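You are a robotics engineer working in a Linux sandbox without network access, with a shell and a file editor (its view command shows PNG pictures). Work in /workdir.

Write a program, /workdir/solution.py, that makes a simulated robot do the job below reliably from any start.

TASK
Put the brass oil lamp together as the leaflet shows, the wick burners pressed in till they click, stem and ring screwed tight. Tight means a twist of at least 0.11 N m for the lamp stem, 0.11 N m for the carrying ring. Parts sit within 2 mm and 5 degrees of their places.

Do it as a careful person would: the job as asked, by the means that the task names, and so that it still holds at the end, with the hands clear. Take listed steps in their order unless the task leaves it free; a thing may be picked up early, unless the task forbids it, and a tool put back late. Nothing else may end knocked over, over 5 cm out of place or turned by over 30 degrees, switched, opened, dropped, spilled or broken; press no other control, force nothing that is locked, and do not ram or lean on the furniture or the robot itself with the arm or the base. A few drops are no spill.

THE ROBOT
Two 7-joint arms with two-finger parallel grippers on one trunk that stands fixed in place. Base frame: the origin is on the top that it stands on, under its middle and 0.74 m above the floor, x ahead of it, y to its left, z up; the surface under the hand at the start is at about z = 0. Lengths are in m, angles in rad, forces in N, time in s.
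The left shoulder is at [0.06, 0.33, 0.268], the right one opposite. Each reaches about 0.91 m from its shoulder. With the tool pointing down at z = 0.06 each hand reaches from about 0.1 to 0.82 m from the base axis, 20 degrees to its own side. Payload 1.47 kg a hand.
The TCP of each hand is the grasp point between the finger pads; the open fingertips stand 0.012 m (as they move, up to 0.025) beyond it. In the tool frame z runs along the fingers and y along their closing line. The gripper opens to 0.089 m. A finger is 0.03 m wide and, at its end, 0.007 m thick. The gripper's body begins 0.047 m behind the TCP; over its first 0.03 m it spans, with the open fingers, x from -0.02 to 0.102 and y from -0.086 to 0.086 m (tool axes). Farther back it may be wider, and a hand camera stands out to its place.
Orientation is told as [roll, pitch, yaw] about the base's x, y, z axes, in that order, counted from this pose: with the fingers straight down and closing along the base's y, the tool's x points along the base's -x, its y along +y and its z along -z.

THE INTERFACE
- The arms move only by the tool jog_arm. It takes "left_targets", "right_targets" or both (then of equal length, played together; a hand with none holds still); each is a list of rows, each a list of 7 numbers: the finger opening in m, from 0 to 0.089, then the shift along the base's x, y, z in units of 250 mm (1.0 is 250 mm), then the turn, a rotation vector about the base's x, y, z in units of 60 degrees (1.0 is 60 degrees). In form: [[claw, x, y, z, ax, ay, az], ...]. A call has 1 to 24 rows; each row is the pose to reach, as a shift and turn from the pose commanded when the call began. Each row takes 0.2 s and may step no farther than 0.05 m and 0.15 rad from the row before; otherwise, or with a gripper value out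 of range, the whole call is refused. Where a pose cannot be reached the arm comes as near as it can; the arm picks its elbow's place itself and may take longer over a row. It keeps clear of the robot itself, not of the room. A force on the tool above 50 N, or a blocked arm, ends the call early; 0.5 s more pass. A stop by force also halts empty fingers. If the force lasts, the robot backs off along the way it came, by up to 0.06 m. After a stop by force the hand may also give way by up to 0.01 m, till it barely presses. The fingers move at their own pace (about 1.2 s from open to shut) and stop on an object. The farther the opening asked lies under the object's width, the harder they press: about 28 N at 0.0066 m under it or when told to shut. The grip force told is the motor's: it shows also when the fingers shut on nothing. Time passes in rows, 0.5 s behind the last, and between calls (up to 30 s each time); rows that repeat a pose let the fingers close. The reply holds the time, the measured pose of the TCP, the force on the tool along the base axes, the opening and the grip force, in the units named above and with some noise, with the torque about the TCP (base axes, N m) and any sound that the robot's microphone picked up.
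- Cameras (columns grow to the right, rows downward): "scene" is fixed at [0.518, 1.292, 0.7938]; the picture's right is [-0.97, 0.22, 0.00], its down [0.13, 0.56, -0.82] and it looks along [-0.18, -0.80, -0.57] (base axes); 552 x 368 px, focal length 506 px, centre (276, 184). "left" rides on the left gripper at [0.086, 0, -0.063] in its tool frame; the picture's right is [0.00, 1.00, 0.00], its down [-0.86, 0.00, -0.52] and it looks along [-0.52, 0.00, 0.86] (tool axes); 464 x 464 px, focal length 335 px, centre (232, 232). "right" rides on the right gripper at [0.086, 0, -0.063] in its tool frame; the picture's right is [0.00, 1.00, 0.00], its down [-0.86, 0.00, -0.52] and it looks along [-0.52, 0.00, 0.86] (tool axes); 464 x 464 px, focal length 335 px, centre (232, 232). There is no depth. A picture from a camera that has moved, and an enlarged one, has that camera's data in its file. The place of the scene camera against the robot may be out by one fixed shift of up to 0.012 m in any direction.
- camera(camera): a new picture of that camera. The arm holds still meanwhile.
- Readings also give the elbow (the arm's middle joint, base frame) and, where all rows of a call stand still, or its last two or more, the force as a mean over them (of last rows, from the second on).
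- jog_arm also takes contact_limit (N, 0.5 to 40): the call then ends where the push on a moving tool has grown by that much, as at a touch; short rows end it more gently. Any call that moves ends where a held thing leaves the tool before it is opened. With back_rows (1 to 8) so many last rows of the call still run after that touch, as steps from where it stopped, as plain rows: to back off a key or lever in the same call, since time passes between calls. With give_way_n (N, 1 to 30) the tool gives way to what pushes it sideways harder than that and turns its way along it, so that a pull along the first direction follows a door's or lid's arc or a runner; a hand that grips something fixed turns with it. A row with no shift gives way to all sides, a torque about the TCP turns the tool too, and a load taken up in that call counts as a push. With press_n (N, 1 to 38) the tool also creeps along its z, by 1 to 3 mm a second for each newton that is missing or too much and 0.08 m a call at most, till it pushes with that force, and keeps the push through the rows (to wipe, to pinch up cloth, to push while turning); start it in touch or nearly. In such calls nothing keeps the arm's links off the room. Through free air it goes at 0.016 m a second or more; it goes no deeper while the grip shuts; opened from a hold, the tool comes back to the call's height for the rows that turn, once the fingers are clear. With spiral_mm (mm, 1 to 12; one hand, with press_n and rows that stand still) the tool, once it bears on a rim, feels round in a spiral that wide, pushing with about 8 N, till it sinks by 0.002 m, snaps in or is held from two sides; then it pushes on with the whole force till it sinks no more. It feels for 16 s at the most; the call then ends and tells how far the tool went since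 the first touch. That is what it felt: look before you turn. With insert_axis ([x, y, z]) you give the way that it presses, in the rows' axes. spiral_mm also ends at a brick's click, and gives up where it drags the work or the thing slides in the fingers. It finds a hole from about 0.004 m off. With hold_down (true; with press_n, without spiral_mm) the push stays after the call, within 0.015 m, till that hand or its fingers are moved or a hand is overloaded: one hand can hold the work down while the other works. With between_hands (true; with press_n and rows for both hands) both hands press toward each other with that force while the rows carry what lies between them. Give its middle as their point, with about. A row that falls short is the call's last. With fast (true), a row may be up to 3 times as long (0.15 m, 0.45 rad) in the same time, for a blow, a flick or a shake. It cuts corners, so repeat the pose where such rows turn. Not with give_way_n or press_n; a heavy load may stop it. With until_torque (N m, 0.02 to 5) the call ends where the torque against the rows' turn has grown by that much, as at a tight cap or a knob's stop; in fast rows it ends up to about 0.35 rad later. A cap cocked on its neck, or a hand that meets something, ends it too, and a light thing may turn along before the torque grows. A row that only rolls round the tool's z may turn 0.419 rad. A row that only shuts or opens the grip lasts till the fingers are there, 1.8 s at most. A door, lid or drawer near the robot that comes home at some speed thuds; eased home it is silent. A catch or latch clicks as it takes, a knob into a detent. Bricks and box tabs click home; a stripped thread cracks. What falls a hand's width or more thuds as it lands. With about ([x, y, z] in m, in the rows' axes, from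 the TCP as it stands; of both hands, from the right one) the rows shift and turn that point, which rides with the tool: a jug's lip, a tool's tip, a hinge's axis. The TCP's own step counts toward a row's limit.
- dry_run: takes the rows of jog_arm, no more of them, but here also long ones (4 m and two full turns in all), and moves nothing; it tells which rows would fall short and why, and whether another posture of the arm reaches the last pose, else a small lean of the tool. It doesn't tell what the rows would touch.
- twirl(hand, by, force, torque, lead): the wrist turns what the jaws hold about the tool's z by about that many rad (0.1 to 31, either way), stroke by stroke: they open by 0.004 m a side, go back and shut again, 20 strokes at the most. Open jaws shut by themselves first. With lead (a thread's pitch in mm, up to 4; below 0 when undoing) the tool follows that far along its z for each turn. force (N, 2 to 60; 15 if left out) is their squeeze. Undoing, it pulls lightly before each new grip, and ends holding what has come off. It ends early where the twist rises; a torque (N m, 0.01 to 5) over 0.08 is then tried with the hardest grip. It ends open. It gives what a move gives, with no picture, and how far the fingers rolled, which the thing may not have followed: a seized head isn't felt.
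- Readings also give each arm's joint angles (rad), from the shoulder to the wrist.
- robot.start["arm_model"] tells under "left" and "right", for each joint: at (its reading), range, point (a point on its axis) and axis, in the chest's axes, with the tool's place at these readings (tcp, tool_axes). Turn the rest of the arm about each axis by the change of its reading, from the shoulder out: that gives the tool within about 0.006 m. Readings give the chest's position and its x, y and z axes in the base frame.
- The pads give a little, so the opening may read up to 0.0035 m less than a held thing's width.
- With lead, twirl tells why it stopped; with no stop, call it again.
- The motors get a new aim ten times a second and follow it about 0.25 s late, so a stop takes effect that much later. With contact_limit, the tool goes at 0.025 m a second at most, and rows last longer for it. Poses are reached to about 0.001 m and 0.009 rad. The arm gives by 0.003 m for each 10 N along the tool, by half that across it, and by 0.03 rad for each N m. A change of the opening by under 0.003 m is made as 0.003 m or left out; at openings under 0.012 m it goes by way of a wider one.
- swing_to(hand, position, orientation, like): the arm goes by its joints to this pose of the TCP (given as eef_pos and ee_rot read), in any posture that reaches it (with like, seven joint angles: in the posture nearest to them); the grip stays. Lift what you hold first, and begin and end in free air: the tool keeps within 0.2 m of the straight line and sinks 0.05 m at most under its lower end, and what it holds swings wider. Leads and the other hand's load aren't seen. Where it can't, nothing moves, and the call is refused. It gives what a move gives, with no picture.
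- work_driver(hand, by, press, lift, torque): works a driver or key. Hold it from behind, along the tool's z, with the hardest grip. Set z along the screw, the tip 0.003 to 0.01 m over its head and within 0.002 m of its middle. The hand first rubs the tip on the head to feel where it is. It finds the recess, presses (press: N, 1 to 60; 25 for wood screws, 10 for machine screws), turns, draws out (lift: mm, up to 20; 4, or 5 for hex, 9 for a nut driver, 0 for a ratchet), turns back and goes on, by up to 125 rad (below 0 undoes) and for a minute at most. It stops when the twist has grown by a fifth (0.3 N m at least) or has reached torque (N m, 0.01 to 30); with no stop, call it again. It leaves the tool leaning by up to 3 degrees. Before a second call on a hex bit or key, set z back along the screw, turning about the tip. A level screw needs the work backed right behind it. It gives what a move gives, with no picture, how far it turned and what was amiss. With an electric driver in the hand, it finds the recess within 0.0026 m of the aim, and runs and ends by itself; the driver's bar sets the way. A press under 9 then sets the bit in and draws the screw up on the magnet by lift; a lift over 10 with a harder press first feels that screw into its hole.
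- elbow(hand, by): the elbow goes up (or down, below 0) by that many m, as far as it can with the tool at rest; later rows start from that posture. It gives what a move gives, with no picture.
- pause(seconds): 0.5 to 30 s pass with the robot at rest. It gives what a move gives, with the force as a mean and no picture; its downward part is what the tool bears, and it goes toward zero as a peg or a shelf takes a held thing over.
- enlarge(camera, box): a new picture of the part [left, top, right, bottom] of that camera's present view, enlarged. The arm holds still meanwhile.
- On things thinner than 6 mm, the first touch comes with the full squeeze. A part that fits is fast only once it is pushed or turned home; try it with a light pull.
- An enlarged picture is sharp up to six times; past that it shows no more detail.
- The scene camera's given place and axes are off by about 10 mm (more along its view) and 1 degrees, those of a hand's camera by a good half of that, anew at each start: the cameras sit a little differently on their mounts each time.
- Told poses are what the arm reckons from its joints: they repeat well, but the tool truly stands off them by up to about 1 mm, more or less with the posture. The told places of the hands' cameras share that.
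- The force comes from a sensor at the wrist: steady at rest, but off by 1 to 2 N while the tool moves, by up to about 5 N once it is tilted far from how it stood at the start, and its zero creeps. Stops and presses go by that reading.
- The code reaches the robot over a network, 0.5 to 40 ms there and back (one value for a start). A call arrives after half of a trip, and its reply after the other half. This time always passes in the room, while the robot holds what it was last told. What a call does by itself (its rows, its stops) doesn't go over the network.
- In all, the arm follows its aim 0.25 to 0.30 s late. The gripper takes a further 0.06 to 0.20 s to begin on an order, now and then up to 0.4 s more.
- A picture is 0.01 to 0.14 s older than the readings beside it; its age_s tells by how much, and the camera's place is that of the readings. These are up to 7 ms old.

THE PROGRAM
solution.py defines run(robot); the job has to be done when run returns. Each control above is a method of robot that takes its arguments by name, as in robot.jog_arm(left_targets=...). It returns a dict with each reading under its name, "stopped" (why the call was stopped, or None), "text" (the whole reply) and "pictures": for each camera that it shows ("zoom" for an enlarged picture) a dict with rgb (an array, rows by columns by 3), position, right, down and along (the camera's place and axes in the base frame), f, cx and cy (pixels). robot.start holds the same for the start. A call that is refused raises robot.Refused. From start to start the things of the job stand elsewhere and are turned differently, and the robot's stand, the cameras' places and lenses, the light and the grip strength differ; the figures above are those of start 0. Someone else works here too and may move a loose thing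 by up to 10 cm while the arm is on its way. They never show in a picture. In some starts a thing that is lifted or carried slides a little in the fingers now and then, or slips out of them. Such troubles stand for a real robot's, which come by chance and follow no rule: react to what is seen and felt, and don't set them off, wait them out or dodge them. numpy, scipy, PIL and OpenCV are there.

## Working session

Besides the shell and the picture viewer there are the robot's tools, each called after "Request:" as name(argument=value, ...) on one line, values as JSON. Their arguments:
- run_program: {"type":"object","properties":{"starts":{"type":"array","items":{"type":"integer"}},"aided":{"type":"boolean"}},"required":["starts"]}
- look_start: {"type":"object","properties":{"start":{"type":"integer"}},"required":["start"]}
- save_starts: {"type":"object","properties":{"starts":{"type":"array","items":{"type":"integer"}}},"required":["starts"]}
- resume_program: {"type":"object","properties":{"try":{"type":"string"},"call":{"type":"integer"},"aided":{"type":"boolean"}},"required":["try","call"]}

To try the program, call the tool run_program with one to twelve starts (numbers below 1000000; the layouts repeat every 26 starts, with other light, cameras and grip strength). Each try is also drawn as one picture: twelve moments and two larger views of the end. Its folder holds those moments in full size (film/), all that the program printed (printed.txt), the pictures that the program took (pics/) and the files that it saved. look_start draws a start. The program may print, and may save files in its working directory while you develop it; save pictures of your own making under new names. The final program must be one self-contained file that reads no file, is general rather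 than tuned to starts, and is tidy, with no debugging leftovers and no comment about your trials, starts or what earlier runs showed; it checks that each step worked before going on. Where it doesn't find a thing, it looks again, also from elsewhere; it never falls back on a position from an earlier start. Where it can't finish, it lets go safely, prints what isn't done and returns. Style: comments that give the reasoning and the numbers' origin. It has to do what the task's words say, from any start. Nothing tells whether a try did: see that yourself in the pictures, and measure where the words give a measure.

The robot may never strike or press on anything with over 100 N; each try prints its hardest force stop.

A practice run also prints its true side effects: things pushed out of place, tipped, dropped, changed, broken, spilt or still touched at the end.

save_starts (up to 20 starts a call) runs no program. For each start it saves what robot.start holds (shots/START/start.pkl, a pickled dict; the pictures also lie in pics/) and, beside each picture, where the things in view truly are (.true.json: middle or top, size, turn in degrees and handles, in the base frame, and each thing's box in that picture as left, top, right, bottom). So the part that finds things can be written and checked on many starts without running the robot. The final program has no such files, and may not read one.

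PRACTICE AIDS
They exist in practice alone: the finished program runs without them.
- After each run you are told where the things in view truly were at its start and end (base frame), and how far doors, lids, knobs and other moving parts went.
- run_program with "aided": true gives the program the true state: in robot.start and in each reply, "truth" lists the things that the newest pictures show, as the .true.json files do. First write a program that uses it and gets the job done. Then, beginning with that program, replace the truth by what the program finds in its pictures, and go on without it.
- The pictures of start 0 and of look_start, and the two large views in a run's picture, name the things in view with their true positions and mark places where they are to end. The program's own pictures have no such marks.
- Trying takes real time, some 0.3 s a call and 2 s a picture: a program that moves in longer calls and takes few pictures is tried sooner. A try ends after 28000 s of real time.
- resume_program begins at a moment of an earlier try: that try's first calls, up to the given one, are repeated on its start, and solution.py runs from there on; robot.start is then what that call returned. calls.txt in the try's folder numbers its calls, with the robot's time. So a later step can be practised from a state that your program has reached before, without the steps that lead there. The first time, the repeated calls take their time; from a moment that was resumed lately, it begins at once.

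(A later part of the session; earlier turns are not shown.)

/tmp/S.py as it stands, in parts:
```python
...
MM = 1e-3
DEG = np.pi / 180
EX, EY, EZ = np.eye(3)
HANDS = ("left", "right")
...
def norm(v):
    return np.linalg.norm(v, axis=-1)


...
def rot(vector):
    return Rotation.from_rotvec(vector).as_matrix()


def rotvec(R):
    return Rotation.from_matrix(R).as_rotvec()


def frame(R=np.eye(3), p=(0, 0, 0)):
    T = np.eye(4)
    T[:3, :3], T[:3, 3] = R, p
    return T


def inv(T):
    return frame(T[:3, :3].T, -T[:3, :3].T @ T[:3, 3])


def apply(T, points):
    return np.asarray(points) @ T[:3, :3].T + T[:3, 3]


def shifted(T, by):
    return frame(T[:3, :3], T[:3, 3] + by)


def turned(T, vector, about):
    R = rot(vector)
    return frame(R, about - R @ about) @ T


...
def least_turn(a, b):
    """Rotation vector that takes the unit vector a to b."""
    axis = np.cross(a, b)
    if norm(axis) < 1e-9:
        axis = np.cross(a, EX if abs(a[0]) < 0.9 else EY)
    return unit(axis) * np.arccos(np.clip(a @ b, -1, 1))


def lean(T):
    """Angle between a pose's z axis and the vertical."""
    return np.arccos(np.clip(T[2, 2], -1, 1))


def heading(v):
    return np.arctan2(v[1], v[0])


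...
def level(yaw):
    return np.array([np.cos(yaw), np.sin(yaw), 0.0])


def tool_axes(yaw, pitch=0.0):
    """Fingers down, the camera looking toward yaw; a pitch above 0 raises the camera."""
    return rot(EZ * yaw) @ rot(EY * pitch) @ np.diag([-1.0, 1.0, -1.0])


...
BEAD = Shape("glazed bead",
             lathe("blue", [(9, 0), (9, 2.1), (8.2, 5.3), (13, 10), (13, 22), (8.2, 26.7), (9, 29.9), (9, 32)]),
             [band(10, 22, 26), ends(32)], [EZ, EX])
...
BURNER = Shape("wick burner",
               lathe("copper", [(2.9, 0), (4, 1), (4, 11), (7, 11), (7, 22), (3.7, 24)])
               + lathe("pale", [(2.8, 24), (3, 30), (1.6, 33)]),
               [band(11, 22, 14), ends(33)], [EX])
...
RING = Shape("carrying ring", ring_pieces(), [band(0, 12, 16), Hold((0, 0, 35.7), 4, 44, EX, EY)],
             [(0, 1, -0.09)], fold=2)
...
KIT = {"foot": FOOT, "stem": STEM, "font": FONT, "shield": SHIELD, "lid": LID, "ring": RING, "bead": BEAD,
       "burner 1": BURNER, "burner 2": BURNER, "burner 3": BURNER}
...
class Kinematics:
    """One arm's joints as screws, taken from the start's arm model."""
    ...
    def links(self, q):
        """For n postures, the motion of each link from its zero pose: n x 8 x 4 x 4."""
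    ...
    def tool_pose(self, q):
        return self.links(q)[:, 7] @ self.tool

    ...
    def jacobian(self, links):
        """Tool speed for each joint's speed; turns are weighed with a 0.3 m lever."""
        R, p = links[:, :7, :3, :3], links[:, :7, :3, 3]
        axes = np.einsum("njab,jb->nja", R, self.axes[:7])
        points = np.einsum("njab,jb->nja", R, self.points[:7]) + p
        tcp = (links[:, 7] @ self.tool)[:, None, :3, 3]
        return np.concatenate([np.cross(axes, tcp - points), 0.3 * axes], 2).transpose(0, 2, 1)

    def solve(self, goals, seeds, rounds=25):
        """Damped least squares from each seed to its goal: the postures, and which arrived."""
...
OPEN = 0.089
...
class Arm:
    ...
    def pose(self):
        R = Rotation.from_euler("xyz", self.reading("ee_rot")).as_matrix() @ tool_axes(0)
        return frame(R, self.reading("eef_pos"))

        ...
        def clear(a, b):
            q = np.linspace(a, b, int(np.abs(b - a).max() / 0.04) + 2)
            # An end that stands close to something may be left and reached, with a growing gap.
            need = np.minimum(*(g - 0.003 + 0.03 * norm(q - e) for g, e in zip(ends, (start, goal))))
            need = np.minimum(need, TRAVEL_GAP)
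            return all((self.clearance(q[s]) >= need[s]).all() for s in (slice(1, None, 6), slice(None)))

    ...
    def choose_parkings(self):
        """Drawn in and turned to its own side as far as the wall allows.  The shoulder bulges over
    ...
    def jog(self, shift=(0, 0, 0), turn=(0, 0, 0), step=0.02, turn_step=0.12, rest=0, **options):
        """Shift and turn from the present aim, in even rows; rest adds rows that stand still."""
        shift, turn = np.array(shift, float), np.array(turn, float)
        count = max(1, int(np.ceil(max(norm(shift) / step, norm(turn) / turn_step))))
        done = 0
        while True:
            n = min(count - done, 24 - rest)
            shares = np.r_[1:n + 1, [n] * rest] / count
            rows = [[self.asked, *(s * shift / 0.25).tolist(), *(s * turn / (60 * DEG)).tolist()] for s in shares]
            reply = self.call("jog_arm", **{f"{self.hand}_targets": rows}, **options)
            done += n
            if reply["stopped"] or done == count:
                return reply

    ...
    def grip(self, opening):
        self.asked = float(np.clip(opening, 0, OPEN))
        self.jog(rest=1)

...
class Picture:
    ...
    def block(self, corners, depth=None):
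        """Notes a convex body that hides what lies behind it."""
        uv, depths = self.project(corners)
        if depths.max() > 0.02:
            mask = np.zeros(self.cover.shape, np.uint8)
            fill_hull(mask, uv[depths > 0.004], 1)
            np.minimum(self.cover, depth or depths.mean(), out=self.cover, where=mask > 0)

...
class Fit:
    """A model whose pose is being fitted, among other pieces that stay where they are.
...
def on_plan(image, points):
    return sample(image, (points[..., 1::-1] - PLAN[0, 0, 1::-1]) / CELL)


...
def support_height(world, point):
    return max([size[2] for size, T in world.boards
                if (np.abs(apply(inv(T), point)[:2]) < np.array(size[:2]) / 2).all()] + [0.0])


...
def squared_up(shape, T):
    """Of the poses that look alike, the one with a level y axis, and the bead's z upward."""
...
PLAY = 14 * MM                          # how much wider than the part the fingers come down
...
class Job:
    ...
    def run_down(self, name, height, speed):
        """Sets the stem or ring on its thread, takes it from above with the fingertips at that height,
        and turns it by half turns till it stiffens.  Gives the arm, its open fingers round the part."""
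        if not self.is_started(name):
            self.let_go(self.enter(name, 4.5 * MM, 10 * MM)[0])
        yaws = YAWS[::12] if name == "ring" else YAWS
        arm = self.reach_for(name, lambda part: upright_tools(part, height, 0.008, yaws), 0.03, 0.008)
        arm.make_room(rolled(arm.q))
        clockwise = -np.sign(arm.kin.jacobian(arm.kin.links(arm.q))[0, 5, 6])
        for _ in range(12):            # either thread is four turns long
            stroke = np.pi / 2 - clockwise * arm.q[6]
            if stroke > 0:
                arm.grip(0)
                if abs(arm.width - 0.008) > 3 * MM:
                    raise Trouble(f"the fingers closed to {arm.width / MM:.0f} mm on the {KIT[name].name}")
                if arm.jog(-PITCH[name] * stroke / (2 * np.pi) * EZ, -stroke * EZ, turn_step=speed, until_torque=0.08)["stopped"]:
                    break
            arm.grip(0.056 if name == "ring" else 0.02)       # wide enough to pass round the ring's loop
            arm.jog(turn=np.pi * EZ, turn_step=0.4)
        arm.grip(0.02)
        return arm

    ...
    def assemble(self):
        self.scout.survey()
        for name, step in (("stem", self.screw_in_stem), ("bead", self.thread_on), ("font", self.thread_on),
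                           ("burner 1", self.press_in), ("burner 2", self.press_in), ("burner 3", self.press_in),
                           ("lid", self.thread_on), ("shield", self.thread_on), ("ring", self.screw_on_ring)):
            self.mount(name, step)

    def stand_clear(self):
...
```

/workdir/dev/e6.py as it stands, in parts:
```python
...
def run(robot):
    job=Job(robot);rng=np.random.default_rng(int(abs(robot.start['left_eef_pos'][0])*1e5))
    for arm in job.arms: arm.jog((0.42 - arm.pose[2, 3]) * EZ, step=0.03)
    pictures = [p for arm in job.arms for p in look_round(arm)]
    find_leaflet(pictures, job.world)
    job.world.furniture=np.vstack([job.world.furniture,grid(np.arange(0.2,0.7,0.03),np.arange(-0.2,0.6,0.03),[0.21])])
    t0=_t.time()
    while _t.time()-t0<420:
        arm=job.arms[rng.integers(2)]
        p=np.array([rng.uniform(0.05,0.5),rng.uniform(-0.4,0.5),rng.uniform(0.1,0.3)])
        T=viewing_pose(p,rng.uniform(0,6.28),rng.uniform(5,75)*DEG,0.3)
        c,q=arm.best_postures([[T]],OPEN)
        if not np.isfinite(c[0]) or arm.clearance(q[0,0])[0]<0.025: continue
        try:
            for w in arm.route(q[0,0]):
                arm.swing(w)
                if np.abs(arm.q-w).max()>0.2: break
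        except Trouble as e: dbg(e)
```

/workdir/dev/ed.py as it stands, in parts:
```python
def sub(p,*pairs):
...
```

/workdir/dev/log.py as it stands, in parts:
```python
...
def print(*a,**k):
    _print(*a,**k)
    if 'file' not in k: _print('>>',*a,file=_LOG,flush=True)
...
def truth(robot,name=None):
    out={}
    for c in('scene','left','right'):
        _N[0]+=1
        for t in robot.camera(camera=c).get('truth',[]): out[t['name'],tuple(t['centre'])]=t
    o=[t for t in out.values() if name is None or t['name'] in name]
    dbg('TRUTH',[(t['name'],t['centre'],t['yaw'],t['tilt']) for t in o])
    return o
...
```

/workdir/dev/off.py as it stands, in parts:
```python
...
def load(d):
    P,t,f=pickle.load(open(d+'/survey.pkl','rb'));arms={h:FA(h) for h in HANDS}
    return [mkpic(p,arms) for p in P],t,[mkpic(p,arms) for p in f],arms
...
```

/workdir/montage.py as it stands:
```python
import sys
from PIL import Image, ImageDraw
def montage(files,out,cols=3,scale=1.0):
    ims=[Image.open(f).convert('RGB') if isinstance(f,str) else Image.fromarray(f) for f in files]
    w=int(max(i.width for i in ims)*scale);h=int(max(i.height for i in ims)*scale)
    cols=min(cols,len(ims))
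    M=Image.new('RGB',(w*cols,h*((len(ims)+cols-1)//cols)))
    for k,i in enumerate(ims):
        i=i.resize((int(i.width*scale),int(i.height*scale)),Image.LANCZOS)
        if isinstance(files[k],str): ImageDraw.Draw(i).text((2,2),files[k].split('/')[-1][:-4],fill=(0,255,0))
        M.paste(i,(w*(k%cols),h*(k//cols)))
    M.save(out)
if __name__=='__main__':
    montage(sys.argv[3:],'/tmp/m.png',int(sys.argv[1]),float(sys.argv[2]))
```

```bash
cd /workdir && cat dev/log.py dev/full.py dev/e7.py dev/ed.py lg.sh lq.sh
```

```text
# ---- dev logging
import time as _t
np.set_printoptions(precision=4,suppress=True,linewidth=200)
_LOG=open('log.txt','w');_N=[0];_T0=_t.time()
def dbg(*a):
    print(*a,file=_LOG,flush=True)
_print=print
def print(*a,**k):
    _print(*a,**k)
    if 'file' not in k: _print('>>',*a,file=_LOG,flush=True)
_call=Arm.call;SW=[]
_STD=('mean force','clock','eef_pos','ee_rot','ft_force','moment','grip_width','finger_force','joint angles','elbow','chest ','joints allow')
def _lcall(self,control,**a):
    _N[0]+=1
    s={k:(v if not k.endswith('targets') else f"{len(v)}x w{v[-1][0]:.3f} {np.round(np.array(v[-1][1:4])*250,1)} {np.round(np.array(v[-1][4:])*60,1)}") for k,v in a.items() if k not in('like','position','orientation','hand','box','camera')}
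    q0=self.q;c0=self.readings['clock']
    try:
        r=_call(self,control,**a)
        if control in('swing_to','jog_arm','elbow'): SW.append(dict(n=_N[0],control=control,hand=self.hand,q0=q0,like=np.array(a.get('like',0)),q1=self.q,oq=self.other.q,w=self.width,dt=self.readings['clock']-c0,stopped=r['stopped']))
    except Exception as e:
        SW.append(dict(n=_N[0],control=control,hand=self.hand,q0=q0,like=np.array(a.get('like',0)),q1=None,oq=self.other.q,w=self.width,why=str(e)))
        dbg(_N[0],self.hand[0],control,'REFUSED',e,np.array(a.get('like',0)),self.q);_N[0]-=1;raise
    ex=[l for l in r['text'].split('\n') if not any(k in l.split(':')[0] for k in _STD)]
    ex=[l.replace('the force on the tool changed by as much as was asked','CONTACT').replace('; the commanded pose is now the measured one','') for l in ex]
    if control in('camera','enlarge'): dbg(f"#{_N[0]} {self.hand[0]} {control}");return r
    dq=f" dq{np.abs(self.q-a['like']).max():.2f}" if 'like' in a else ''
    dbg(f"#{_N[0]} t{self.readings['clock']:.0f}/{_t.time()-_T0:.0f} {self.hand[0]} {control}",*[v if k.endswith('targets') else f"{k}={np.round(v,3)}" for k,v in s.items()],'->',np.round(self.reading('eef_pos')*1000,1),'F',self.reading('ft_force'),'M',self.reading('moment'),f"w{self.width*1000:.1f}/{self.reading('finger_force'):.0f}N{dq}",*ex)
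    return r
Arm.call=_lcall
def truth(robot,name=None):
    out={}
    for c in('scene','left','right'):
        _N[0]+=1
        for t in robot.camera(camera=c).get('truth',[]): out[t['name'],tuple(t['centre'])]=t
    o=[t for t in out.values() if name is None or t['name'] in name]
    dbg('TRUTH',[(t['name'],t['centre'],t['yaw'],t['tilt']) for t in o])
    return o
import pickle as _pk
_pinit=Picture.__init__;RAW=[]
def _lpinit(self,data,arm):
    _pinit(self,data,arm)
    self.raw=dict(rgb=np.array(data['rgb'],np.uint8),f=self.f,centre=self.centre,told=self.told,hand=arm.hand,tool=arm.pose,opening=arm.width,q=arm.q,n=_N[0],opose=arm.other.pose,owidth=arm.other.width,mount=arm.mount,white=arm.white,
                  robot_balls=np.vstack([POST,arm.body()[:len(ARM_BALLS)],arm.other.body()]),truth=arm.readings.get('truth'))
    RAW.append(self.raw)
Picture.__init__=_lpinit
import sys as _sys,traceback as _tb
def _wrap(owner,name,show):
    f=getattr(owner,name) if owner else globals()[name]
    def g(*a,**k):
        t0=_t.process_time();r=f(*a,**k);dbg('  ::',name,show(r,*a),f'[{_t.process_time()-t0:.0f}s]');return r
    if owner: setattr(owner,name,g)
    else: globals()[name]=g
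def _ps(T): return f"{np.round(T[:3,3]*1e3,1)} lean{lean(T)/DEG:.1f} yaw{heading(T[:3,0])/DEG:.1f}"
def _fs(f): return f"q{f.quality:.2f} {np.round(list(f.qualities.values()),2)} {_ps(f.pose)}"
def _plan(p,arms,w,n,T,*a):
    if not p: return n+' NONE'
    A=T@inv(p.grip);G=p.goal@inv(p.grip);h=[x for x in KIT[n].holds if x.width==p.width][0]
    return f"{n} c{p.cost:.1f} {p.arm.hand[0]} w{p.width*1e3:.0f} pitch {np.arcsin(A[2,0])/DEG:.0f}>{np.arcsin(G[2,0].clip(-1,1))/DEG:.0f} roll {np.arcsin(A[2,1])/DEG:.0f} {np.round(apply(p.grip,h.centre)[::2]*1e3)}"
_wrap(None,'plan_transfer',_plan)
_wrap(None,'recognise',lambda f,n,*a:n+' '+_fs(f))
FITS=[]
def _fg(f,sh,g,pics,*a):
    FITS.append(dict(name=sh.name,pose=f.pose,guess=g[0],others=f.others,stiffness=f.stiffness,pics=[p.raw['n'] for p in pics]));return f'F{len(FITS)-1} '+sh.name+' '+_fs(f)+f' moved {np.round(f.moved[:3]*1e3,1)} {np.round(f.moved[3:]/DEG,1)}'
_wrap(None,'first_good',_fg)
_wrap(Scout,'measure',lambda T,s,*a:_ps(T)+' lamp '+_ps(s.world.poses[a[4]]))
_wrap(Job,'inspect',lambda h,*a:f'{h*1e3:.1f} mm high')
def checkpoint(job,label):
    w=dict(job.world.__dict__,_tree=(None,None))
    _pk.dump(dict(world=w,scout={k:v for k,v in job.scout.__dict__.items() if k not in('world','arms')},job={k:v for k,v in job.__dict__.items() if k not in('world','arms','scout','built')},arms=[{k:(tuple(v) if k=='load' and v else v) for k,v in a.__dict__.items() if k in('asked','at_work','load','parkings','mount','white','camera','f','size')} for a in job.arms],start={k:v for k,v in _START[0].items()},n=_N[0],readings={k:v for k,v in job.arms[0].readings.items() if k!='pictures'}),open(f'state_{_N[0]}.pkl','wb'))
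    dbg('CHECKPOINT',label,_N[0])
_START=[None]
def restore(robot,path):
    import types
    s=_pk.load(open('/workdir/runs/'+path,'rb'));_START[0]=s['start']
    job=Job(types.SimpleNamespace(start=s['start']));job.world.__dict__.update(s['world']);job.scout.__dict__.update(s['scout']);job.built=job.scout.built;job.__dict__.update(s['job'])
    for a,d in zip(job.arms,s['arms']):
        a.__dict__.update(d);a.robot=robot;a.load=a.load and Load(*a.load);a.readings.update(robot.start)
    _N[0]=s['n'];return job
def guarded(f):
    def run(robot):
        _START[0]=dict(robot.start)
        try: f(robot)
        except Exception: dbg(_tb.format_exc());_print('FAILED',_tb.format_exc()[-200:])
        finally: _pk.dump((_START[0]['arm_model'],_START[0]['chest position'],SW),open('swings.pkl','wb'));_pk.dump(RAW,open('raw.pkl','wb'));_pk.dump(FITS,open('fits.pkl','wb'))
    return run
_mount=Job.mount
def _lmount(self,name,step):
    checkpoint(self,'before '+name);_mount(self,name,step)
Job.mount=_lmount
_fh=Job.free_hands
def _lfh(self):
    _fh(self);checkpoint(self,'freed')
Job.free_hands=_lfh
run=guarded(run)
@guarded
def run(robot):
    job=Job(robot);job.scout.survey();checkpoint(job,'survey')
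    T={}
    for r in RAW+[robot.start]:
        for t in r['truth'] or []: T[t['name'],tuple(np.round(t['centre'],2))]=t
    _pk.dump(T,open('truth.pkl','wb'))
def sub(p,*pairs):
    import glob
    p=glob.glob('/workdir/src/'+p+'*')[0] if p.isdigit() else p
    s=open(p).read()
    for a,b in zip(pairs[::2],pairs[1::2]):
        if isinstance(a,tuple):
            i=s.index(a[0]);j=s.index(a[1],i) if a[1] else len(s);s=s[:i]+b+s[j:];continue
        assert s.count(a)==1,(p,a,s.count(a))
        s=s.replace(a,b)
    open(p,'w').write(s)
#!/bin/bash
# lg.sh RUN [from] [to]: compact log
cd /workdir; grep -v "swing_to\|enlarge\| camera$\|pause" runs/$1/log.txt | sed -e 's/ jog_arm//; s/contact_limit/cl/; s/\[ \+/[/g; s/ \+/ /g; s/ \]/]/g; s/\[-\?0\. -\?0\. -\?0\.\]/0/g; s/\/[0-9]* \([lr]\) / \1 /; s/stopped in row \([0-9]*\) ([a-z]* hand): the force on the tool changed.*/STOP\1/; s/:: first_good//' | cut -c1-210 | sed -n "${2:-1},${3:-\$}p"
#!/bin/bash
# quiet log: only eventful lines
cd /workdir; ./lg.sh $1 | sed 's/; the commanded.*//; s/about=[^]]*\]//; s/stopped in row [0-9]* ([a-z]* hand): //' | grep -v "F \[-\?[0-3]\.[0-9]\? -\?[0-3]\.[0-9]\? -\?[0-3]\.[0-9]\?\] .*N$" | grep -v "^ File\|\^\|^  F[0-9]" | cut -c1-${W:-180}
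```

```bash
cd /workdir && ls runs/025_start4 runs/025_start4/pics | head -40; cat runs/025_start4/printed.txt; tail -5 runs/025_start4/log.txt | cut -c1-200; tail -3 runs/025_start4/calls.txt; free -g; nproc; df -h /workdir | tail -1
```

```text
runs/025_start4:
calls.txt
film
film.png
log.txt
pics
printed.txt
solution.py

runs/025_start4/pics:
000_left.json
000_left.png
000_right.json
000_right.png
000_scene.json
000_scene.png
004_left.json
004_left.png
007_left.json
007_left.png
009_left.json
009_left.png
011_left.json
011_left.png
014_left.json
014_left.png
016_right.json
016_right.png
018_right.json
018_right.png
021_right.json
021_right.png
023_right.json
023_right.png
025_right.json
025_right.png
030_left.json
030_left.png
033_left.json
033_left.png
#56 t108/533 r swing_to -> [237.6 255.7 155.6] F [-0.2  0.3  0.2] M [-0.03 -0.03  0.01] w88.7/0N dq0.02
#57 t109/534 r swing_to -> [252.3 247.6 190.1] F [0. 0. 0.] M [ 0.01 -0.02  0.  ] w88.7/0N dq0.02
#58 r enlarge
#59 t112/541 r swing_to -> [349.9 234.8 162.8] F [ 0.3  0.  -0.1] M [0.04 0.03 0.02] w88.7/0N dq0.03
#60 r enlarge
58 109.4 s enlarge
59 112.5 s swing_to
60 112.5 s enlarge
               total        used        free      shared  buff/cache   available
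Mem:               3           0           3           0           0           3
Swap:              0           0           0
2
/dev/vda        252G  4.7G   77G   6% /
```

```bash
cd /workdir && cat tools_dump.py; cat dev/off.py dev/t7.py; ls shots | tr '\n' ' '; python3 -c "
import pickle
T=pickle.load(open('runs/025_start0/truth.pkl','rb'))
for k,v in T.items(): print({a:b for a,b in v.items() if a!='box'})
"
```

```text
import json,glob,pickle
import numpy as np
names=['lamp foot','lamp stem','leaflet','glazed bead','oil font','font lid','light shield','carrying ring','wick burner']
D={}
for s in range(26):
    T={}
    for c in ['scene','left','right']:
        for t in json.load(open(f'shots/{s}/pics/000_{c}.true.json'))['things']:
            T[(t['name'],tuple(t['centre']))]=t
    D[s]=T
print(set(k[0] for s in D for k in D[s]))
for n in names[:-1]:
    print(n)
    o=[]
    for s in D:
        for k,t in D[s].items():
            if k[0]==n: o.append(f"{s}:{','.join(str(int(round(x*1000))) for x in t['centre'])} y{int(t['yaw'])} t{t['tilt']}")
    print(' | '.join(o))
print('burner')
print(' | '.join(f"{s}:"+' '.join(','.join(str(int(round(x*1000))) for x in t['centre'])+('' if t['tilt']==90 else 't%d'%t['tilt']) for k,t in D[s].items() if k[0]=='wick burner') for s in D))
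import glob,pickle,sys,time,types
sys.path.insert(0,'/workdir')
from montage import montage
exec(''.join(open(f).read() for f in sorted(glob.glob('/workdir/src/*.py'))))
np.set_printoptions(precision=2,suppress=True,linewidth=200)
class FA:
    def __init__(s,h): s.hand=h;s.mount=np.zeros(6);s.white=np.ones(3,np.float32);s.other=types.SimpleNamespace(body=lambda:s._b[len(POST)+len(ARM_BALLS):],pose=frame(p=(0,0,5)),width=0.05)
    def body(s): return s._b[len(POST):]
def mkpic(p,arms):
    a=arms[p['hand']];a.pose=p['tool'];a.width=p['opening'];a._b=p['robot_balls'];T=p['told']
    if 'opose' in p: a.other.pose=p['opose'];a.other.width=p['owidth'];a.mount=p['mount'];a.white=p['white']
    r=Picture(dict(rgb=p['rgb'],f=p['f'],cx=p['centre'][0]+.5,cy=p['centre'][1]+.5,right=T[:3,0],down=T[:3,1],along=T[:3,2],position=T[:3,3]),a)
    if 'opose' not in p:
        for b in a._b[len(POST)+2*len(ARM_BALLS):]: r.block(b[:3]+0.9*b[3]*unit(grid(*[(-1,-.3,.3,1)]*3)))
    return r
def load(d):
    P,t,f=pickle.load(open(d+'/survey.pkl','rb'));arms={h:FA(h) for h in HANDS}
    return [mkpic(p,arms) for p in P],t,[mkpic(p,arms) for p in f],arms
def overlay(p,pieces,T,size=300,pad=1.25):
    pts,n,c=p.outline(pieces,T)
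    uv=p.project(apply(T,np.vstack([x for _,x in pieces])))[0].clip(0,464);m=(uv.max(0)+uv.min(0))/2;s=size/max((uv.max(0)-uv.min(0)).max()*pad,10)
    im=cv2.warpAffine(p.rgb,np.array([[s,0,size/2-m[0]*s],[0,s,size/2-m[1]*s]]),(size,size),flags=cv2.INTER_CUBIC).clip(0,255).astype('u1')
    for u in (p.project(pts)[0]-m)*s+size/2: cv2.circle(im,tuple(np.round(u*16).astype(int)),10,(0,255,0),-1,cv2.LINE_AA,4)
    return im
def loadraw(d,sel=lambda r:True):
    arms={h:FA(h) for h in HANDS};out=[]
    for r in pickle.load(open(d+'/raw.pkl','rb')):
        if sel(r): p=mkpic(r,arms);p.raw=r;out.append(p)
    return out,arms
# offline planning test on the close-up runs
exec(open('dev/off.py').read())
SEAT=dict(stem=.04,bead=.086,font=.118,lid=.162,shield=.192,ring=.240)
for d in sys.argv[1:]:
    st=pickle.load(open(f"shots/{d.split('start')[1]}/start.pkl",'rb'));w=World();rd=dict(st)
    w.__dict__.update(pickle.load(open(d+'/world.pkl','rb')))
    arms=L,R=[Arm(types.SimpleNamespace(start=st),h,rd,w) for h in HANDS];L.other=R;R.other=L
    for a in arms: a.choose_parkings()
    print(d,[np.array(a.parkings)[:,0] for a in arms]);c=np.r_[w.poses['foot'][:2,3],0];cups=list(CUPS)
    for n in ['stem','bead','font','burner 1','burner 2','burner 3','lid','shield','ring']:
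        if n not in w.poses: continue
        yaws=np.arange(0,360,15)*DEG
        if n=='shield': yaws=heading(w.poses['font'][:3,0])+np.arange(3)*120*DEG
        pl=[apply(w.poses['font'],u)-EZ*.006 for u in cups] if 'burner' in n else [c+EZ*SEAT[n]]
        goals=[frame(rot(EZ*y),p) for p in pl for y in yaws];t0=time.time()
        p=plan_transfer(arms,w,n,w.poses[n],goals,0.04 if n=='stem' or 'burner' in n else .276-SEAT[n],n=='stem')
        if p and p.cost<2: pass
        elif p:
            T=w.poses[n]@inv(p.grip);G=p.goal@inv(p.grip);g=[x for x in KIT[n].holds if x.width==p.width][0]
            print(f" {n} {time.time()-t0:.0f}s c{p.cost:.1f} {p.arm.hand[0]} w{p.width*1e3:.0f} pitch {np.arcsin(T[2,0])/DEG:.0f}>{np.arcsin(G[2,0])/DEG:.0f} roll {np.arcsin(T[2,1])/DEG:.0f}",apply(p.grip,g.centre)[::2]*1e3,end=';')
        else:
            ch=grip_choices(w,n,w.poses[n],goals,False)[:400]
            print(f' {n} NONE',w.poses[n][:3,3],len(ch),ch and [(a.hand[0],[int(np.isfinite(a.best_postures([upward(X@inv(x[1]),.05) for x in ch for X in [w.poses[n] if k else x[3]]],.03)[0]).sum()) for k in (1,0)]) for a in arms],end=';')
        if not p:
            for a in arms:
                q,o=a.kin.postures([w.poses[n]@inv(x[1]) for x in ch[::3]]+[np.eye(4)],a.q)
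                if len(q): r=a.clearance(q,True,.03,True);i=np.argsort(-r)[:2];print('room',r[i]*1e3,'strain',a.kin.strain(q)[i],end=';')
        w.poses[n]=p.goal if p else goals[0]
        if 'burner' in n: cups.pop(int(np.argmin([norm(x-w.poses[n][:3,3]) for x in pl])))
    print()
0 1 10 11 12 13 14 15 16 17 18 19 2 20 21 22 23 24 25 3 4 5 6 7 8 9 {'name': 'lamp foot', 'centre': [0.357, 0.227, 0.026], 'size': [0.13, 0.13, 0.052], 'yaw': -168.0, 'tilt': 0, 'foot_top_z': [0.0, 0.052]}
{'name': 'glazed bead', 'centre': [0.336, 0.41, 0.016], 'size': [0.026, 0.026, 0.032], 'yaw': -163.0, 'tilt': 0, 'foot_top_z': [0.0, 0.032]}
{'name': 'oil font', 'centre': [0.274, -0.008, 0.023], 'size': [0.112, 0.099, 0.05], 'yaw': -44.0, 'tilt': 34, 'foot_top_z': [-0.039, 0.085]}
{'name': 'font lid', 'centre': [0.602, 0.316, 0.015], 'size': [0.048, 0.048, 0.03], 'yaw': 62.0, 'tilt': 0, 'foot_top_z': [0.0, 0.03]}
{'name': 'light shield', 'centre': [0.311, 0.548, 0.02], 'size': [0.062, 0.041, 0.047], 'yaw': 49.0, 'tilt': 90, 'foot_top_z': [0.0, 0.041]}
{'name': 'lamp stem', 'centre': [0.562, 0.407, 0.113], 'size': [0.027, 0.027, 0.206], 'yaw': -135.0, 'tilt': 0, 'foot_top_z': [0.01, 0.216]}
{'name': 'wick burner', 'centre': [0.174, 0.233, 0.007], 'size': [0.014, 0.014, 0.033], 'yaw': 62.0, 'tilt': 90, 'foot_top_z': [0.0, 0.014]}
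{'name': 'wick burner', 'centre': [0.111, 0.183, 0.007], 'size': [0.014, 0.014, 0.033], 'yaw': -103.0, 'tilt': 90, 'foot_top_z': [0.0, 0.014]}
{'name': 'wick burner', 'centre': [0.047, 0.116, 0.007], 'size': [0.014, 0.014, 0.033], 'yaw': -46.0, 'tilt': 90, 'foot_top_z': [0.0, 0.014]}
{'name': 'carrying ring', 'centre': [0.178, 0.291, 0.006], 'size': [0.046, 0.016, 0.059], 'yaw': -25.0, 'tilt': 95, 'foot_top_z': [-0.004, 0.017]}
{'name': 'leaflet', 'centre': [0.597, 0.074, 0.133], 'size': [0.42, 0.193, 0.265], 'yaw': -129.0, 'tilt': 0, 'foot_top_z': [0.0, 0.265]}
```

```bash
cd /workdir && (dmesg 2>/dev/null | grep -i -E "oom|killed" | tail -5); cat > dev/cmp.py <<'E'
import glob,pickle,sys
exec(''.join(open(f).read() for f in sorted(glob.glob('/workdir/src/*.py'))))
np.set_printoptions(precision=1,suppress=True,linewidth=200)
for d in sys.argv[1:]:
    try: T=pickle.load(open(d+'/truth.pkl','rb'))
    except Exception: print(d,'none');continue
    st=pickle.load(open(sorted(glob.glob(d+'/state_*.pkl'),key=lambda f:int(f.split('_')[-1][:-4]))[0],'rb'))
    P=st['world']['poses'];o=[]
    for n,sh in KIT.items():
        if n not in P: o.append(n+' MISSING');continue
        c=apply(P[n],(sh.corners.min(0)+sh.corners.max(0))/2)
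        cands=[t for t in T.values() if t['name']==sh.name]
        if not cands: o.append(n+' notruth');continue
        if n=='font':
            e=min(norm(apply(P[n]@frame(rot(EZ*a*DEG)),(sh.corners.min(0)+sh.corners.max(0))/2)-t['centre']) for t in cands for a in (0,120,240));t=cands[0]
        else:
            t=min(cands,key=lambda t:norm(c-t['centre']));e=norm(c-t['centre'])
        dl=lean(P[n])/DEG-t['tilt']
        if e>0.003 or abs(dl)>6: o.append(f"{n} {e*1e3:.0f}mm dl{dl:.0f}")
    print(d.split('/')[-1],'boards',len(st['world']['boards']),'park',[len(a['parkings']) for a in st['arms']],'; '.join(o))
E
export OMP_NUM_THREADS=1 OPENBLAS_NUM_THREADS=1; python3 dev/cmp.py runs/025_* runs/026_*
```

```text
025_start0 boards 2 park [5, 3] 
025_start1 boards 2 park [5, 6] 
025_start10 boards 2 park [5, 4] 
025_start12 boards 2 park [5, 3] bead 2mm dl8; burner 3 MISSING
025_start13 boards 2 park [5, 6] 
025_start17 boards 2 park [4, 4] burner 3 2mm dl-6
025_start18 boards 2 park [5, 3] 
025_start3 boards 2 park [5, 4] 
runs/025_start4 none
025_start7 boards 2 park [6, 6] lid 593mm dl17; ring MISSING
025_start8 boards 2 park [5, 5] 
025_start9 boards 2 park [5, 6] burner 1 2mm dl-7
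026_start19 boards 2 park [5, 3] 
026_start20 boards 2 park [5, 5] burner 2 1mm dl-10
026_start21 boards 2 park [5, 6] 
026_start22 boards 2 park [5, 3] 
026_start23 boards 2 park [6, 6] 
026_start24 boards 2 park [5, 3] burner 3 0mm dl-9
026_start25 boards 2 park [5, 3] 
```

```bash
cd /workdir && ./lg.sh 025_start7 | grep -v "^#" | cut -c1-150; ./lg.sh 025_start12 | grep -v "^#" | cut -c1-150; python3 - <<'E'
import pickle
for s in (7,12):
    T=pickle.load(open(f'runs/025_start{s}/truth.pkl','rb'))
    print([(v['name'],v['centre'],v['yaw'],v['tilt']) for v in T.values()])
E
python3 montage.py 2 1.3 shots/7/pics/000_scene.png shots/12/pics/000_scene.png
```

```text
 :: recognise ring q0.22 [0.17 0.27] [74.4 485.4 54.9] lean142.8 yaw26.4 [12s]
 :: recognise ring q0.15 [0.11 0.11 0.25] [107. 504.3 6.] lean53.0 yaw30.7 [16s]
 :: recognise burner 3 q0.97 [1. 0.94] [198.3 -149.3 7.] lean90.0 yaw176.6 [0s]
CHECKPOINT survey 167
CHECKPOINT survey 147
[('lamp foot', [0.228, 0.225, 0.026], -136.0, 0), ('glazed bead', [0.373, 0.234, 0.016], -35.0, 0), ('oil font', [0.328, 0.012, 0.041], -146.0, 0), ('light shield', [0.502, 0.516, 0.02], -95.0, 90), ('lamp stem', [0.31, 0.485, 0.113], -90.0, 0), ('wick burner', [0.182, -0.148, 0.007], -4.0, 90), ('wick burner', [0.088, 0.192, 0.007], 56.0, 90), ('wick burner', [0.372, -0.219, 0.007], 3.0, 90), ('carrying ring', [0.198, -0.081, 0.015], 65.0, 76), ('leaflet', [0.558, 0.224, 0.133], -89.0, 0), ('font lid', [0.089, 0.498, 0.015], -174.0, 0)]
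[('lamp foot', [0.426, 0.176, 0.026], -25.0, 0), ('glazed bead', [0.443, 0.497, 0.016], -46.0, 0), ('oil font', [0.1, -0.108, 0.025], -50.0, 0), ('font lid', [0.291, 0.32, 0.015], 85.0, 0), ('light shield', [0.249, 0.421, 0.02], 109.0, 90), ('lamp stem', [0.562, 0.407, 0.113], -135.0, 0), ('wick burner', [0.27, 0.149, 0.007], 5.0, 90), ('wick burner', [0.356, 0.016, 0.007], 162.0, 90), ('carrying ring', [0.154, 0.086, 0.022], 27.0, 95), ('leaflet', [0.553, -0.006, 0.133], -135.0, 0), ('wick burner', [0.072, 0.247, 0.007], 179.0, 90)]
```

View /tmp/m.png

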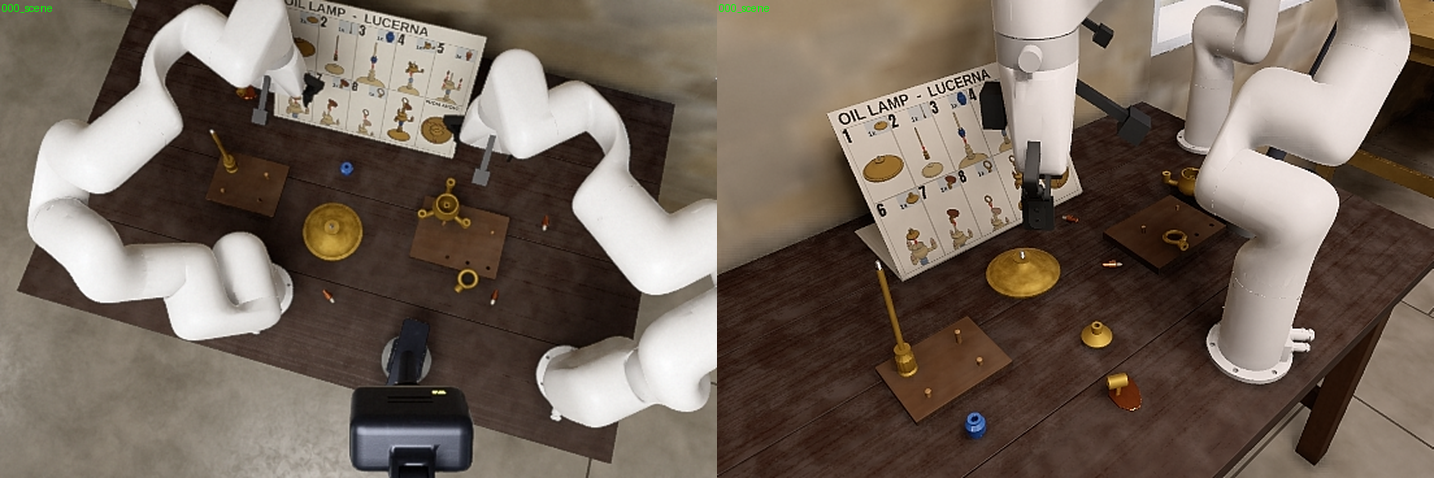

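```bash
cd /workdir && cat > dev/mklayouts.py <<'E'
# collects surveyed worlds of all layouts into dev/layouts.pkl
import glob,pickle,sys
exec(''.join(open(f).read() for f in sorted(glob.glob('/workdir/src/*.py'))))
L={}
for d in sorted(glob.glob('runs/02[3567]_start*')):
    fs=sorted(glob.glob(d+'/state_*.pkl'),key=lambda f:int(f.split('_')[-1][:-4]))
    if not fs: continue
    s=int(d.split('start')[1])%26;st=pickle.load(open(fs[0],'rb'));w=st['world']
    start=dict(st['start']);start['pictures']={k:dict(v,rgb=np.zeros((len(v['rgb']),1))) for k,v in start['pictures'].items()}
    sw=pickle.load(open(d+'/swings.pkl','rb'))[2] if glob.glob(d+'/swings.pkl') else None
    q=[np.array(st['readings'][h+'_joint angles']) for h in HANDS] if 'readings' in st else None
    L[s]=dict(start=start,q=q,poses=w['poses'],leaflet=w['leaflet'],boards=w['boards'],top=w['top'],wall=w['wall'],furniture=w['furniture'])
def lying(sh,c,yaw,rest=0):
    R=rot(EZ*yaw*DEG)@rot(least_turn(sh.rests[rest],EZ));return frame(R,np.r_[np.array(c)-(R@sh.middle)[:2],-(sh.corners@R[2]).min()])
L[7]['poses']['lid']=frame(p=(0.089,0.498,0))
T=lying(RING,(0.198,-0.081),0);T=turned(T,EZ*(-25*DEG-heading(T[:3,2])),apply(T,RING.middle));T=turned(T,np.cross(T[:3,2],EZ)*19*DEG,apply(T,RING.middle));L[7]['poses']['ring']=shifted(T,EZ*(0.015-apply(T,RING.middle)[2]))
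T=lying(BURNER,(0.072,0.247),0);L[12]['poses']['burner 3']=turned(T,EZ*(np.pi-heading(T[:3,2])),apply(T,BURNER.middle))
for s in sorted(L): print(s,[n for n in KIT if n not in L[s]['poses']] or '',end=' ')
pickle.dump(L,open('dev/layouts.pkl','wb'))
E
export OMP_NUM_THREADS=1 OPENBLAS_NUM_THREADS=1; python3 dev/mklayouts.py; grep -n "yaw" dev/e7.py; python3 - <<'E'
import pickle,glob
import numpy as np
L=pickle.load(open('/workdir/dev/layouts.pkl','rb'))
for n in ('burner 1','burner 2'):
    T=L[12]['poses'][n];print(T[:3,3],np.degrees(np.arctan2(T[1,2],T[0,2])))
E
```

```text
0  1  2  3  5  6  7  8  9  10  11  12  13  14  15  16  17  18  19  20  21  22  23  24  25  [0.34122696 0.02072737 0.00835097] -17.304710315360577
[0.28686222 0.15085971 0.00613015] -174.40605710292053
```

Request:
run_program(starts=[4], aided=true)

```text
start 4: the program ran to its end; ended at 114 s after 62 calls; force stops 0; side effects: none; picture: runs/027_start4/film.png
truly, at the start (base frame, m): lamp foot middle [0.267, 0.295, 0.026], turned 178.0 degrees; glazed bead middle [0.408, 0.179, 0.016], turned 69.0 degrees; oil font middle [0.233, 0.05, 0.041], turned -178.0 degrees; font lid middle [0.432, 0.387, 0.025], turned 135.0 degrees; light shield middle [0.456, 0.58, 0.02], turned -26.0 degrees; lamp stem middle [0.562, 0.407, 0.113], turned -135.0 degrees; wick burner middle [0.214, -0.107, 0.007], turned 152.0 degrees; wick burner middle [0.101, -0.141, 0.007], turned -86.0 degrees; wick burner middle [0.158, 0.223, 0.007], turned -42.0 degrees; carrying ring middle [0.143, 0.139, 0.013], turned 139.0 degrees; leaflet middle [0.566, 0.023, 0.133], turned -139.0 degrees
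truly, at the end (base frame, m): lamp foot middle [0.267, 0.295, 0.026], turned 178.0 degrees; glazed bead middle [0.408, 0.179, 0.016], turned 69.0 degrees; oil font middle [0.233, 0.05, 0.041], turned -178.0 degrees; font lid middle [0.432, 0.387, 0.025], turned 135.0 degrees; light shield middle [0.456, 0.58, 0.02], turned -26.0 degrees; lamp stem middle [0.562, 0.407, 0.113], turned -135.0 degrees; wick burner middle [0.214, -0.107, 0.007], turned 152.0 degrees; wick burner middle [0.101, -0.141, 0.007], turned -86.0 degrees; wick burner middle [0.158, 0.223, 0.007], turned -42.0 degrees; carrying ring middle [0.143, 0.139, 0.013], turned 139.0 degrees; leaflet middle [0.566, 0.023, 0.133], turned -139.0 degrees
```

```bash
cd /workdir && sed -i 's/EZ\*(np.pi-heading(T\[:3,2\]))/EZ*(-heading(T[:3,2]))/' dev/mklayouts.py && export OMP_NUM_THREADS=1 OPENBLAS_NUM_THREADS=1 && python3 dev/mklayouts.py && cat > dev/fake.py <<'E'
# kinematic fake robot: planning only. usage: fake.py [-v] LAYOUT[:seed] ...
import glob,pickle,sys,time,types,traceback
_src=''.join(open(f).read() for f in sorted(glob.glob('/workdir/src/*.py')))
exec(compile(_src,'/tmp/S.py','exec'));open('/tmp/S.py','w').write(_src)
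np.set_printoptions(precision=2,suppress=True,linewidth=200)
LAY=pickle.load(open('/workdir/dev/layouts.pkl','rb'));V='-v' in sys.argv
class Robot:
    class Refused(Exception): pass
    def __init__(s,L):
        s.start=dict(L['start']);s.n=0;s.block={h:0 for h in HANDS};s.turns=0;s.swings=0;s.push=0
        s.kin={h:Kinematics(s.start['arm_model'][h],np.array(s.start['chest position'])) for h in HANDS}
        s.q={h:np.array(s.start[h+'_joint angles']) if L['q'] is None else L['q'][i] for i,h in enumerate(HANDS)};s.w={h:OPEN for h in HANDS}
        s.start.update(s.reply())
    def reply(s,**k):
        r=dict(stopped=None,heard=None);s.n+=1
        for h in HANDS:
            T=s.kin[h].tool_pose(s.q[h])[0]
            r.update({h+'_joint angles':s.q[h],h+'_eef_pos':T[:3,3],h+'_ee_rot':Rotation.from_matrix(T[:3,:3]@tool_axes(0)).as_euler('xyz'),h+'_grip_width':s.w[h],h+'_mean force':np.zeros(3),h+'_ft_force':np.zeros(3),h+'_moment':np.zeros(3),h+'_finger_force':0})
        r.update(k);return r
    def pause(s,seconds): return s.reply()
    def swing_to(s,hand,position,orientation,like): s.q[hand]=np.array(like);s.swings+=1;return s.reply()
    def jog_arm(s,**a):
        h='left' if 'left_targets' in a else 'right';k=s.kin[h];T0=k.tool_pose(s.q[h])[0];rows=a[h+'_targets']
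        for r in rows[::-1][::3][::-1]:
            G=shifted(turned(T0,np.array(r[4:])*60*DEG,T0[:3,3]+np.array(a.get('about',(0,0,0)))),np.array(r[1:4])*.25)
            if norm(np.array(r[4:]))>0.9 and abs(T0[2,2])>.99 and abs(r[6])>.9:
                q=s.q[h].copy();q[6]+=np.sign(k.jacobian(k.links(q))[0,5,6])*rotvec(G[:3,:3]@k.tool_pose(q)[0,:3,:3].T)[2]
            else: q=s.q[h]
            s.q[h]=np.clip(k.solve(G,q)[0][0],k.low,k.high)
        w=rows[-1][0]
        if w<s.w[h]-1e-4: w=max(w,0.008 if w==0 and not s.block[h] else s.block[h])
        elif w>s.w[h]+1e-4 and s.w[h]==s.block[h]: s.block[h]=0
        s.w[h]=w
        if 'until_torque' in a: s.turns+=1;return s.reply(stopped='torque' if s.turns%3==0 else None)
        return s.reply(heard='click' if len(rows)==3 and rows[1]==rows[2] else None)
def note(*a):
    NOTES.append(' '.join(map(str,a)))
    if V: _print('   ',*a,flush=True)
_print=print
def print(*a): note('!!',*a)
class Pic:
    def __init__(s,arm): s.camera=s.told=arm.pose@arm.camera;s.arm=arm
    def shows(s,c,p): return np.ones(len(p))
def snap(arm,points=None,margin=0): return Pic(arm)
def refine(fits,pictures,*a,**k):
    for f in fits: f.quality,f.spread,f.qualities,f.seen=1,0,{p:1 for p in pictures},1
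    return fits[0]
def recognise(name,guess,pictures,world): return refine([Fit(KIT[name].pieces,guess,None)],pictures)
_pick=Job.pick
def _fpick(self,name,plan):
    A=self.world.poses[name]@inv(plan.grip);G=plan.goal@inv(plan.grip)
    if plan.cost>4.5 or V or plan.goal[2,3]<0.035: note(f"{name}{' STAGE' if plan.goal[2,3]<0.035 else ''} c{plan.cost:.1f} {plan.arm.hand[0]} w{plan.width*1e3:.0f} p{np.arcsin(A[2,0])/DEG:.0f}>{np.arcsin(G[2,0].clip(-1,1))/DEG:.0f} r{np.arcsin(A[2,1])/DEG:.0f}")
    plan.arm.grip(plan.width+PLAY);plan.arm.robot.block[plan.arm.hand]=plan.width-MM;return _pick(self,name,plan)
Job.pick=_fpick
def _twist(self,p): self._tw=getattr(self,'_tw',0)+0.02;return self._tw
Arm.twist=_twist
_vp=viewing_postures;_look=look;BEST=[]
def viewing_postures(*a):
    r=_vp(*a);BEST.extend(x[0] for x in r);return r
def look(*a,**k):
    BEST.clear();r=_look(*a,**k);LOOKS.append(min(BEST))
    if min(BEST)>7.5: note(f'look{min(BEST):.0f}@{CUR[0]}')
    return r
_mount=Job.mount;CUR=['']
def _fmount(self,name,step): CUR[0]=name;_mount(self,name,step)
Job.mount=_fmount
ATTEMPTS=2
def setup(s,seed=0):
    L=LAY[s];job=Job(Robot(L));w=job.world
    w.poses={k:v.copy() for k,v in L['poses'].items()};w.leaflet,w.boards,w.top,w.wall=L['leaflet'],L['boards'],L['top'],L['wall']
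    f=L['furniture'];w.furniture=np.vstack([w.stand_points,f[cKDTree(w.stand_points).query(f)[0]>0.006]])
    for n,T in w.poses.items():
        sh=KIT[n];T=squared_up(sh,T);m=apply(T,sh.middle)
        for rest in sh.rests:
            spins=np.arange(sh.fold)*2*np.pi/sh.fold if sh.fold else [heading(T[2,:3])-heading(rest)]
            t=min((least_turn(T[:3,:3]@rot(EZ*x)@rest,EZ) for x in spins),key=norm);F=turned(T,t,m);d=apply(F,sh.corners)[:,2].min()-support_height(w,m)
            if norm(t)<(14 if sh is BURNER or sh is BEAD else 6)*DEG and abs(d)<4*MM: T=shifted(F,-d*EZ)
        w.poses[n]=T
    rng=np.random.default_rng(seed*100+s)
    for n in rng.permutation(list(KIT)) if seed else []:
        others=cKDTree(np.vstack([w.furniture]+[apply(T,KIT[k].sparse) for k,T in w.poses.items() if k!=n])[:,:2])
        for _ in range(30*(n!='stem')*(apply(w.poses[n],KIT[n].corners)[:,2].min()<0.002)):
            T=shifted(turned(w.poses[n],EZ*rng.normal(0,.4),w.poses[n][:3,3]),level(rng.random()*7)*rng.uniform(.04,.1));P=apply(T,KIT[n].sparse)
            if others.query(P[:,:2])[0].min()>0.012 and on_plan(w.top,P).min()>0 and (n!='foot' or min(norm(T[:3,3]-b) for b in w.bases+[0*EZ])>0.17): w.poses[n]=T;break
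    for a in job.arms: a.choose_parkings()
    job.scout.survey=lambda:None
    return job
NOTES=[];LOOKS=[]
if __name__=='__main__':
  for arg in [a for a in sys.argv[1:] if a[0]!='-']:
    NOTES.clear();LOOKS.clear();t0=time.time();job=setup(*map(int,arg.split(':')))
    try: job.assemble();job.stand_clear();r='ok'
    except Trouble as e: r='FAIL'
    except Exception: r='CRASH '+traceback.format_exc()[-600:]
    _print(f"{arg} {r} {time.time()-t0:.0f}s sw{job.arms[0].robot.swings}",'; '.join(dict.fromkeys(NOTES)) if not V else '',flush=True)
E
cat > all.sh <<'E'
#!/bin/bash
# all.sh ARGS...: fake runs on two cores
cd /workdir; export OMP_NUM_THREADS=1 OPENBLAS_NUM_THREADS=1
printf '%s\n' "$@" | xargs -P2 -n2 python3 -W ignore dev/fake.py | sort -n
E
chmod +x all.sh; time python3 -W ignore dev/fake.py -v 23
```

```text
0  1  2  3  4  5  6  7  8  9  10  11  12  13  14  15  16  17  18  19  20  21  22  23  24  25      stem c0.4 l w8 p-0>0 r0
    !! stem: the lamp stem is not screwed down
    !! stem: the lamp stem is not screwed down
23 FAIL 15s sw20 
real	0m15.967s
user	0m15.652s
sys	0m0.278s
```

```bash
cd /workdir && python3 - <<'E'
exec(open('dev/ed.py').read())
sub('dev/fake.py',"ATTEMPTS=2\n","""_inspect=Job.inspect
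def _finspect(self,name,*a):
    h=_inspect(self,name,*a);self.world.poses[name]=shifted(self.world.poses[name],-h*EZ);return 0
Job.inspect=_finspect
ATTEMPTS=2
""")
E
time ./all.sh $(seq 0 25) > /tmp/all.txt; cut -c1-420 /tmp/all.txt
```

```text
Still running in the background as job /tmp/bash_jobs.1000/caa36aa23fcb (pid 20073).
```

```bash
cd /workdir && cut -c1-420 /tmp/all.txt
```

```text
0 FAIL 19s sw28 !! bead: no clear way for the right arm
1 FAIL 26s sw26 !! bead: there is no way to take the glazed bead
2 ok 115s sw138 
3 FAIL 12s sw3 !! stem: no clear way for the right arm; !! stem: there is no place to look from
4 FAIL 45s sw27 !! font: no clear way for the right arm
5 FAIL 95s sw64 !! burner 2: there is no way to take the wick burner
6 FAIL 95s sw96 !! shield: there is no place to look from
7 FAIL 78s sw70 look9@burner 2; !! burner 2: no clear way for the left arm; !! burner 2: there is no place to look from
8 ok 118s sw147 
9 FAIL 191s sw78 burner 2 STAGE c1.6 l w14 p-7>-8 r0; !! burner 3: no clear way for the right arm
10 ok 123s sw151 
11 FAIL 41s sw31 !! font: no clear way for the right arm
12 FAIL 72s sw90 !! stem: no clear way for the right arm; look8@bead; !! font: no clear way for the left arm; !! burner 3: there is no place to look from
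13 ok 119s sw129 
14 FAIL 50s sw43 !! burner 1: there is no place to look from
15 FAIL 67s sw65 !! burner 2: there is no place to look from
16 FAIL 56s sw48 !! burner 1: there is no place to look from
17 FAIL 19s sw21 !! stem: no clear way for the right arm
18 FAIL 65s sw55 burner 2 STAGE c2.6 l w33 p-15>0 r-0; !! burner 2: no clear way for the right arm; !! burner 2: no hand gets there
19 FAIL 59s sw35 !! burner 1: no clear way for the right arm
20 FAIL 63s sw71 !! burner 2: there is no place to look from
21 FAIL 54s sw42 !! burner 1: no hand gets there
22 FAIL 70s sw76 burner 3 STAGE c3.1 r w14 p-22>-23 r0; !! burner 3: no clear way for the right arm
23 ok 105s sw160 burner 1 STAGE c1.1 r w14 p-0>0 r0
24 FAIL 59s sw38 !! font: no clear way for the right arm; !! burner 1: no clear way for the right arm
25 FAIL 304s sw62 burner 1 STAGE c3.1 r w33 p-23>-8 r0; !! burner 2: no clear way for the right arm
```

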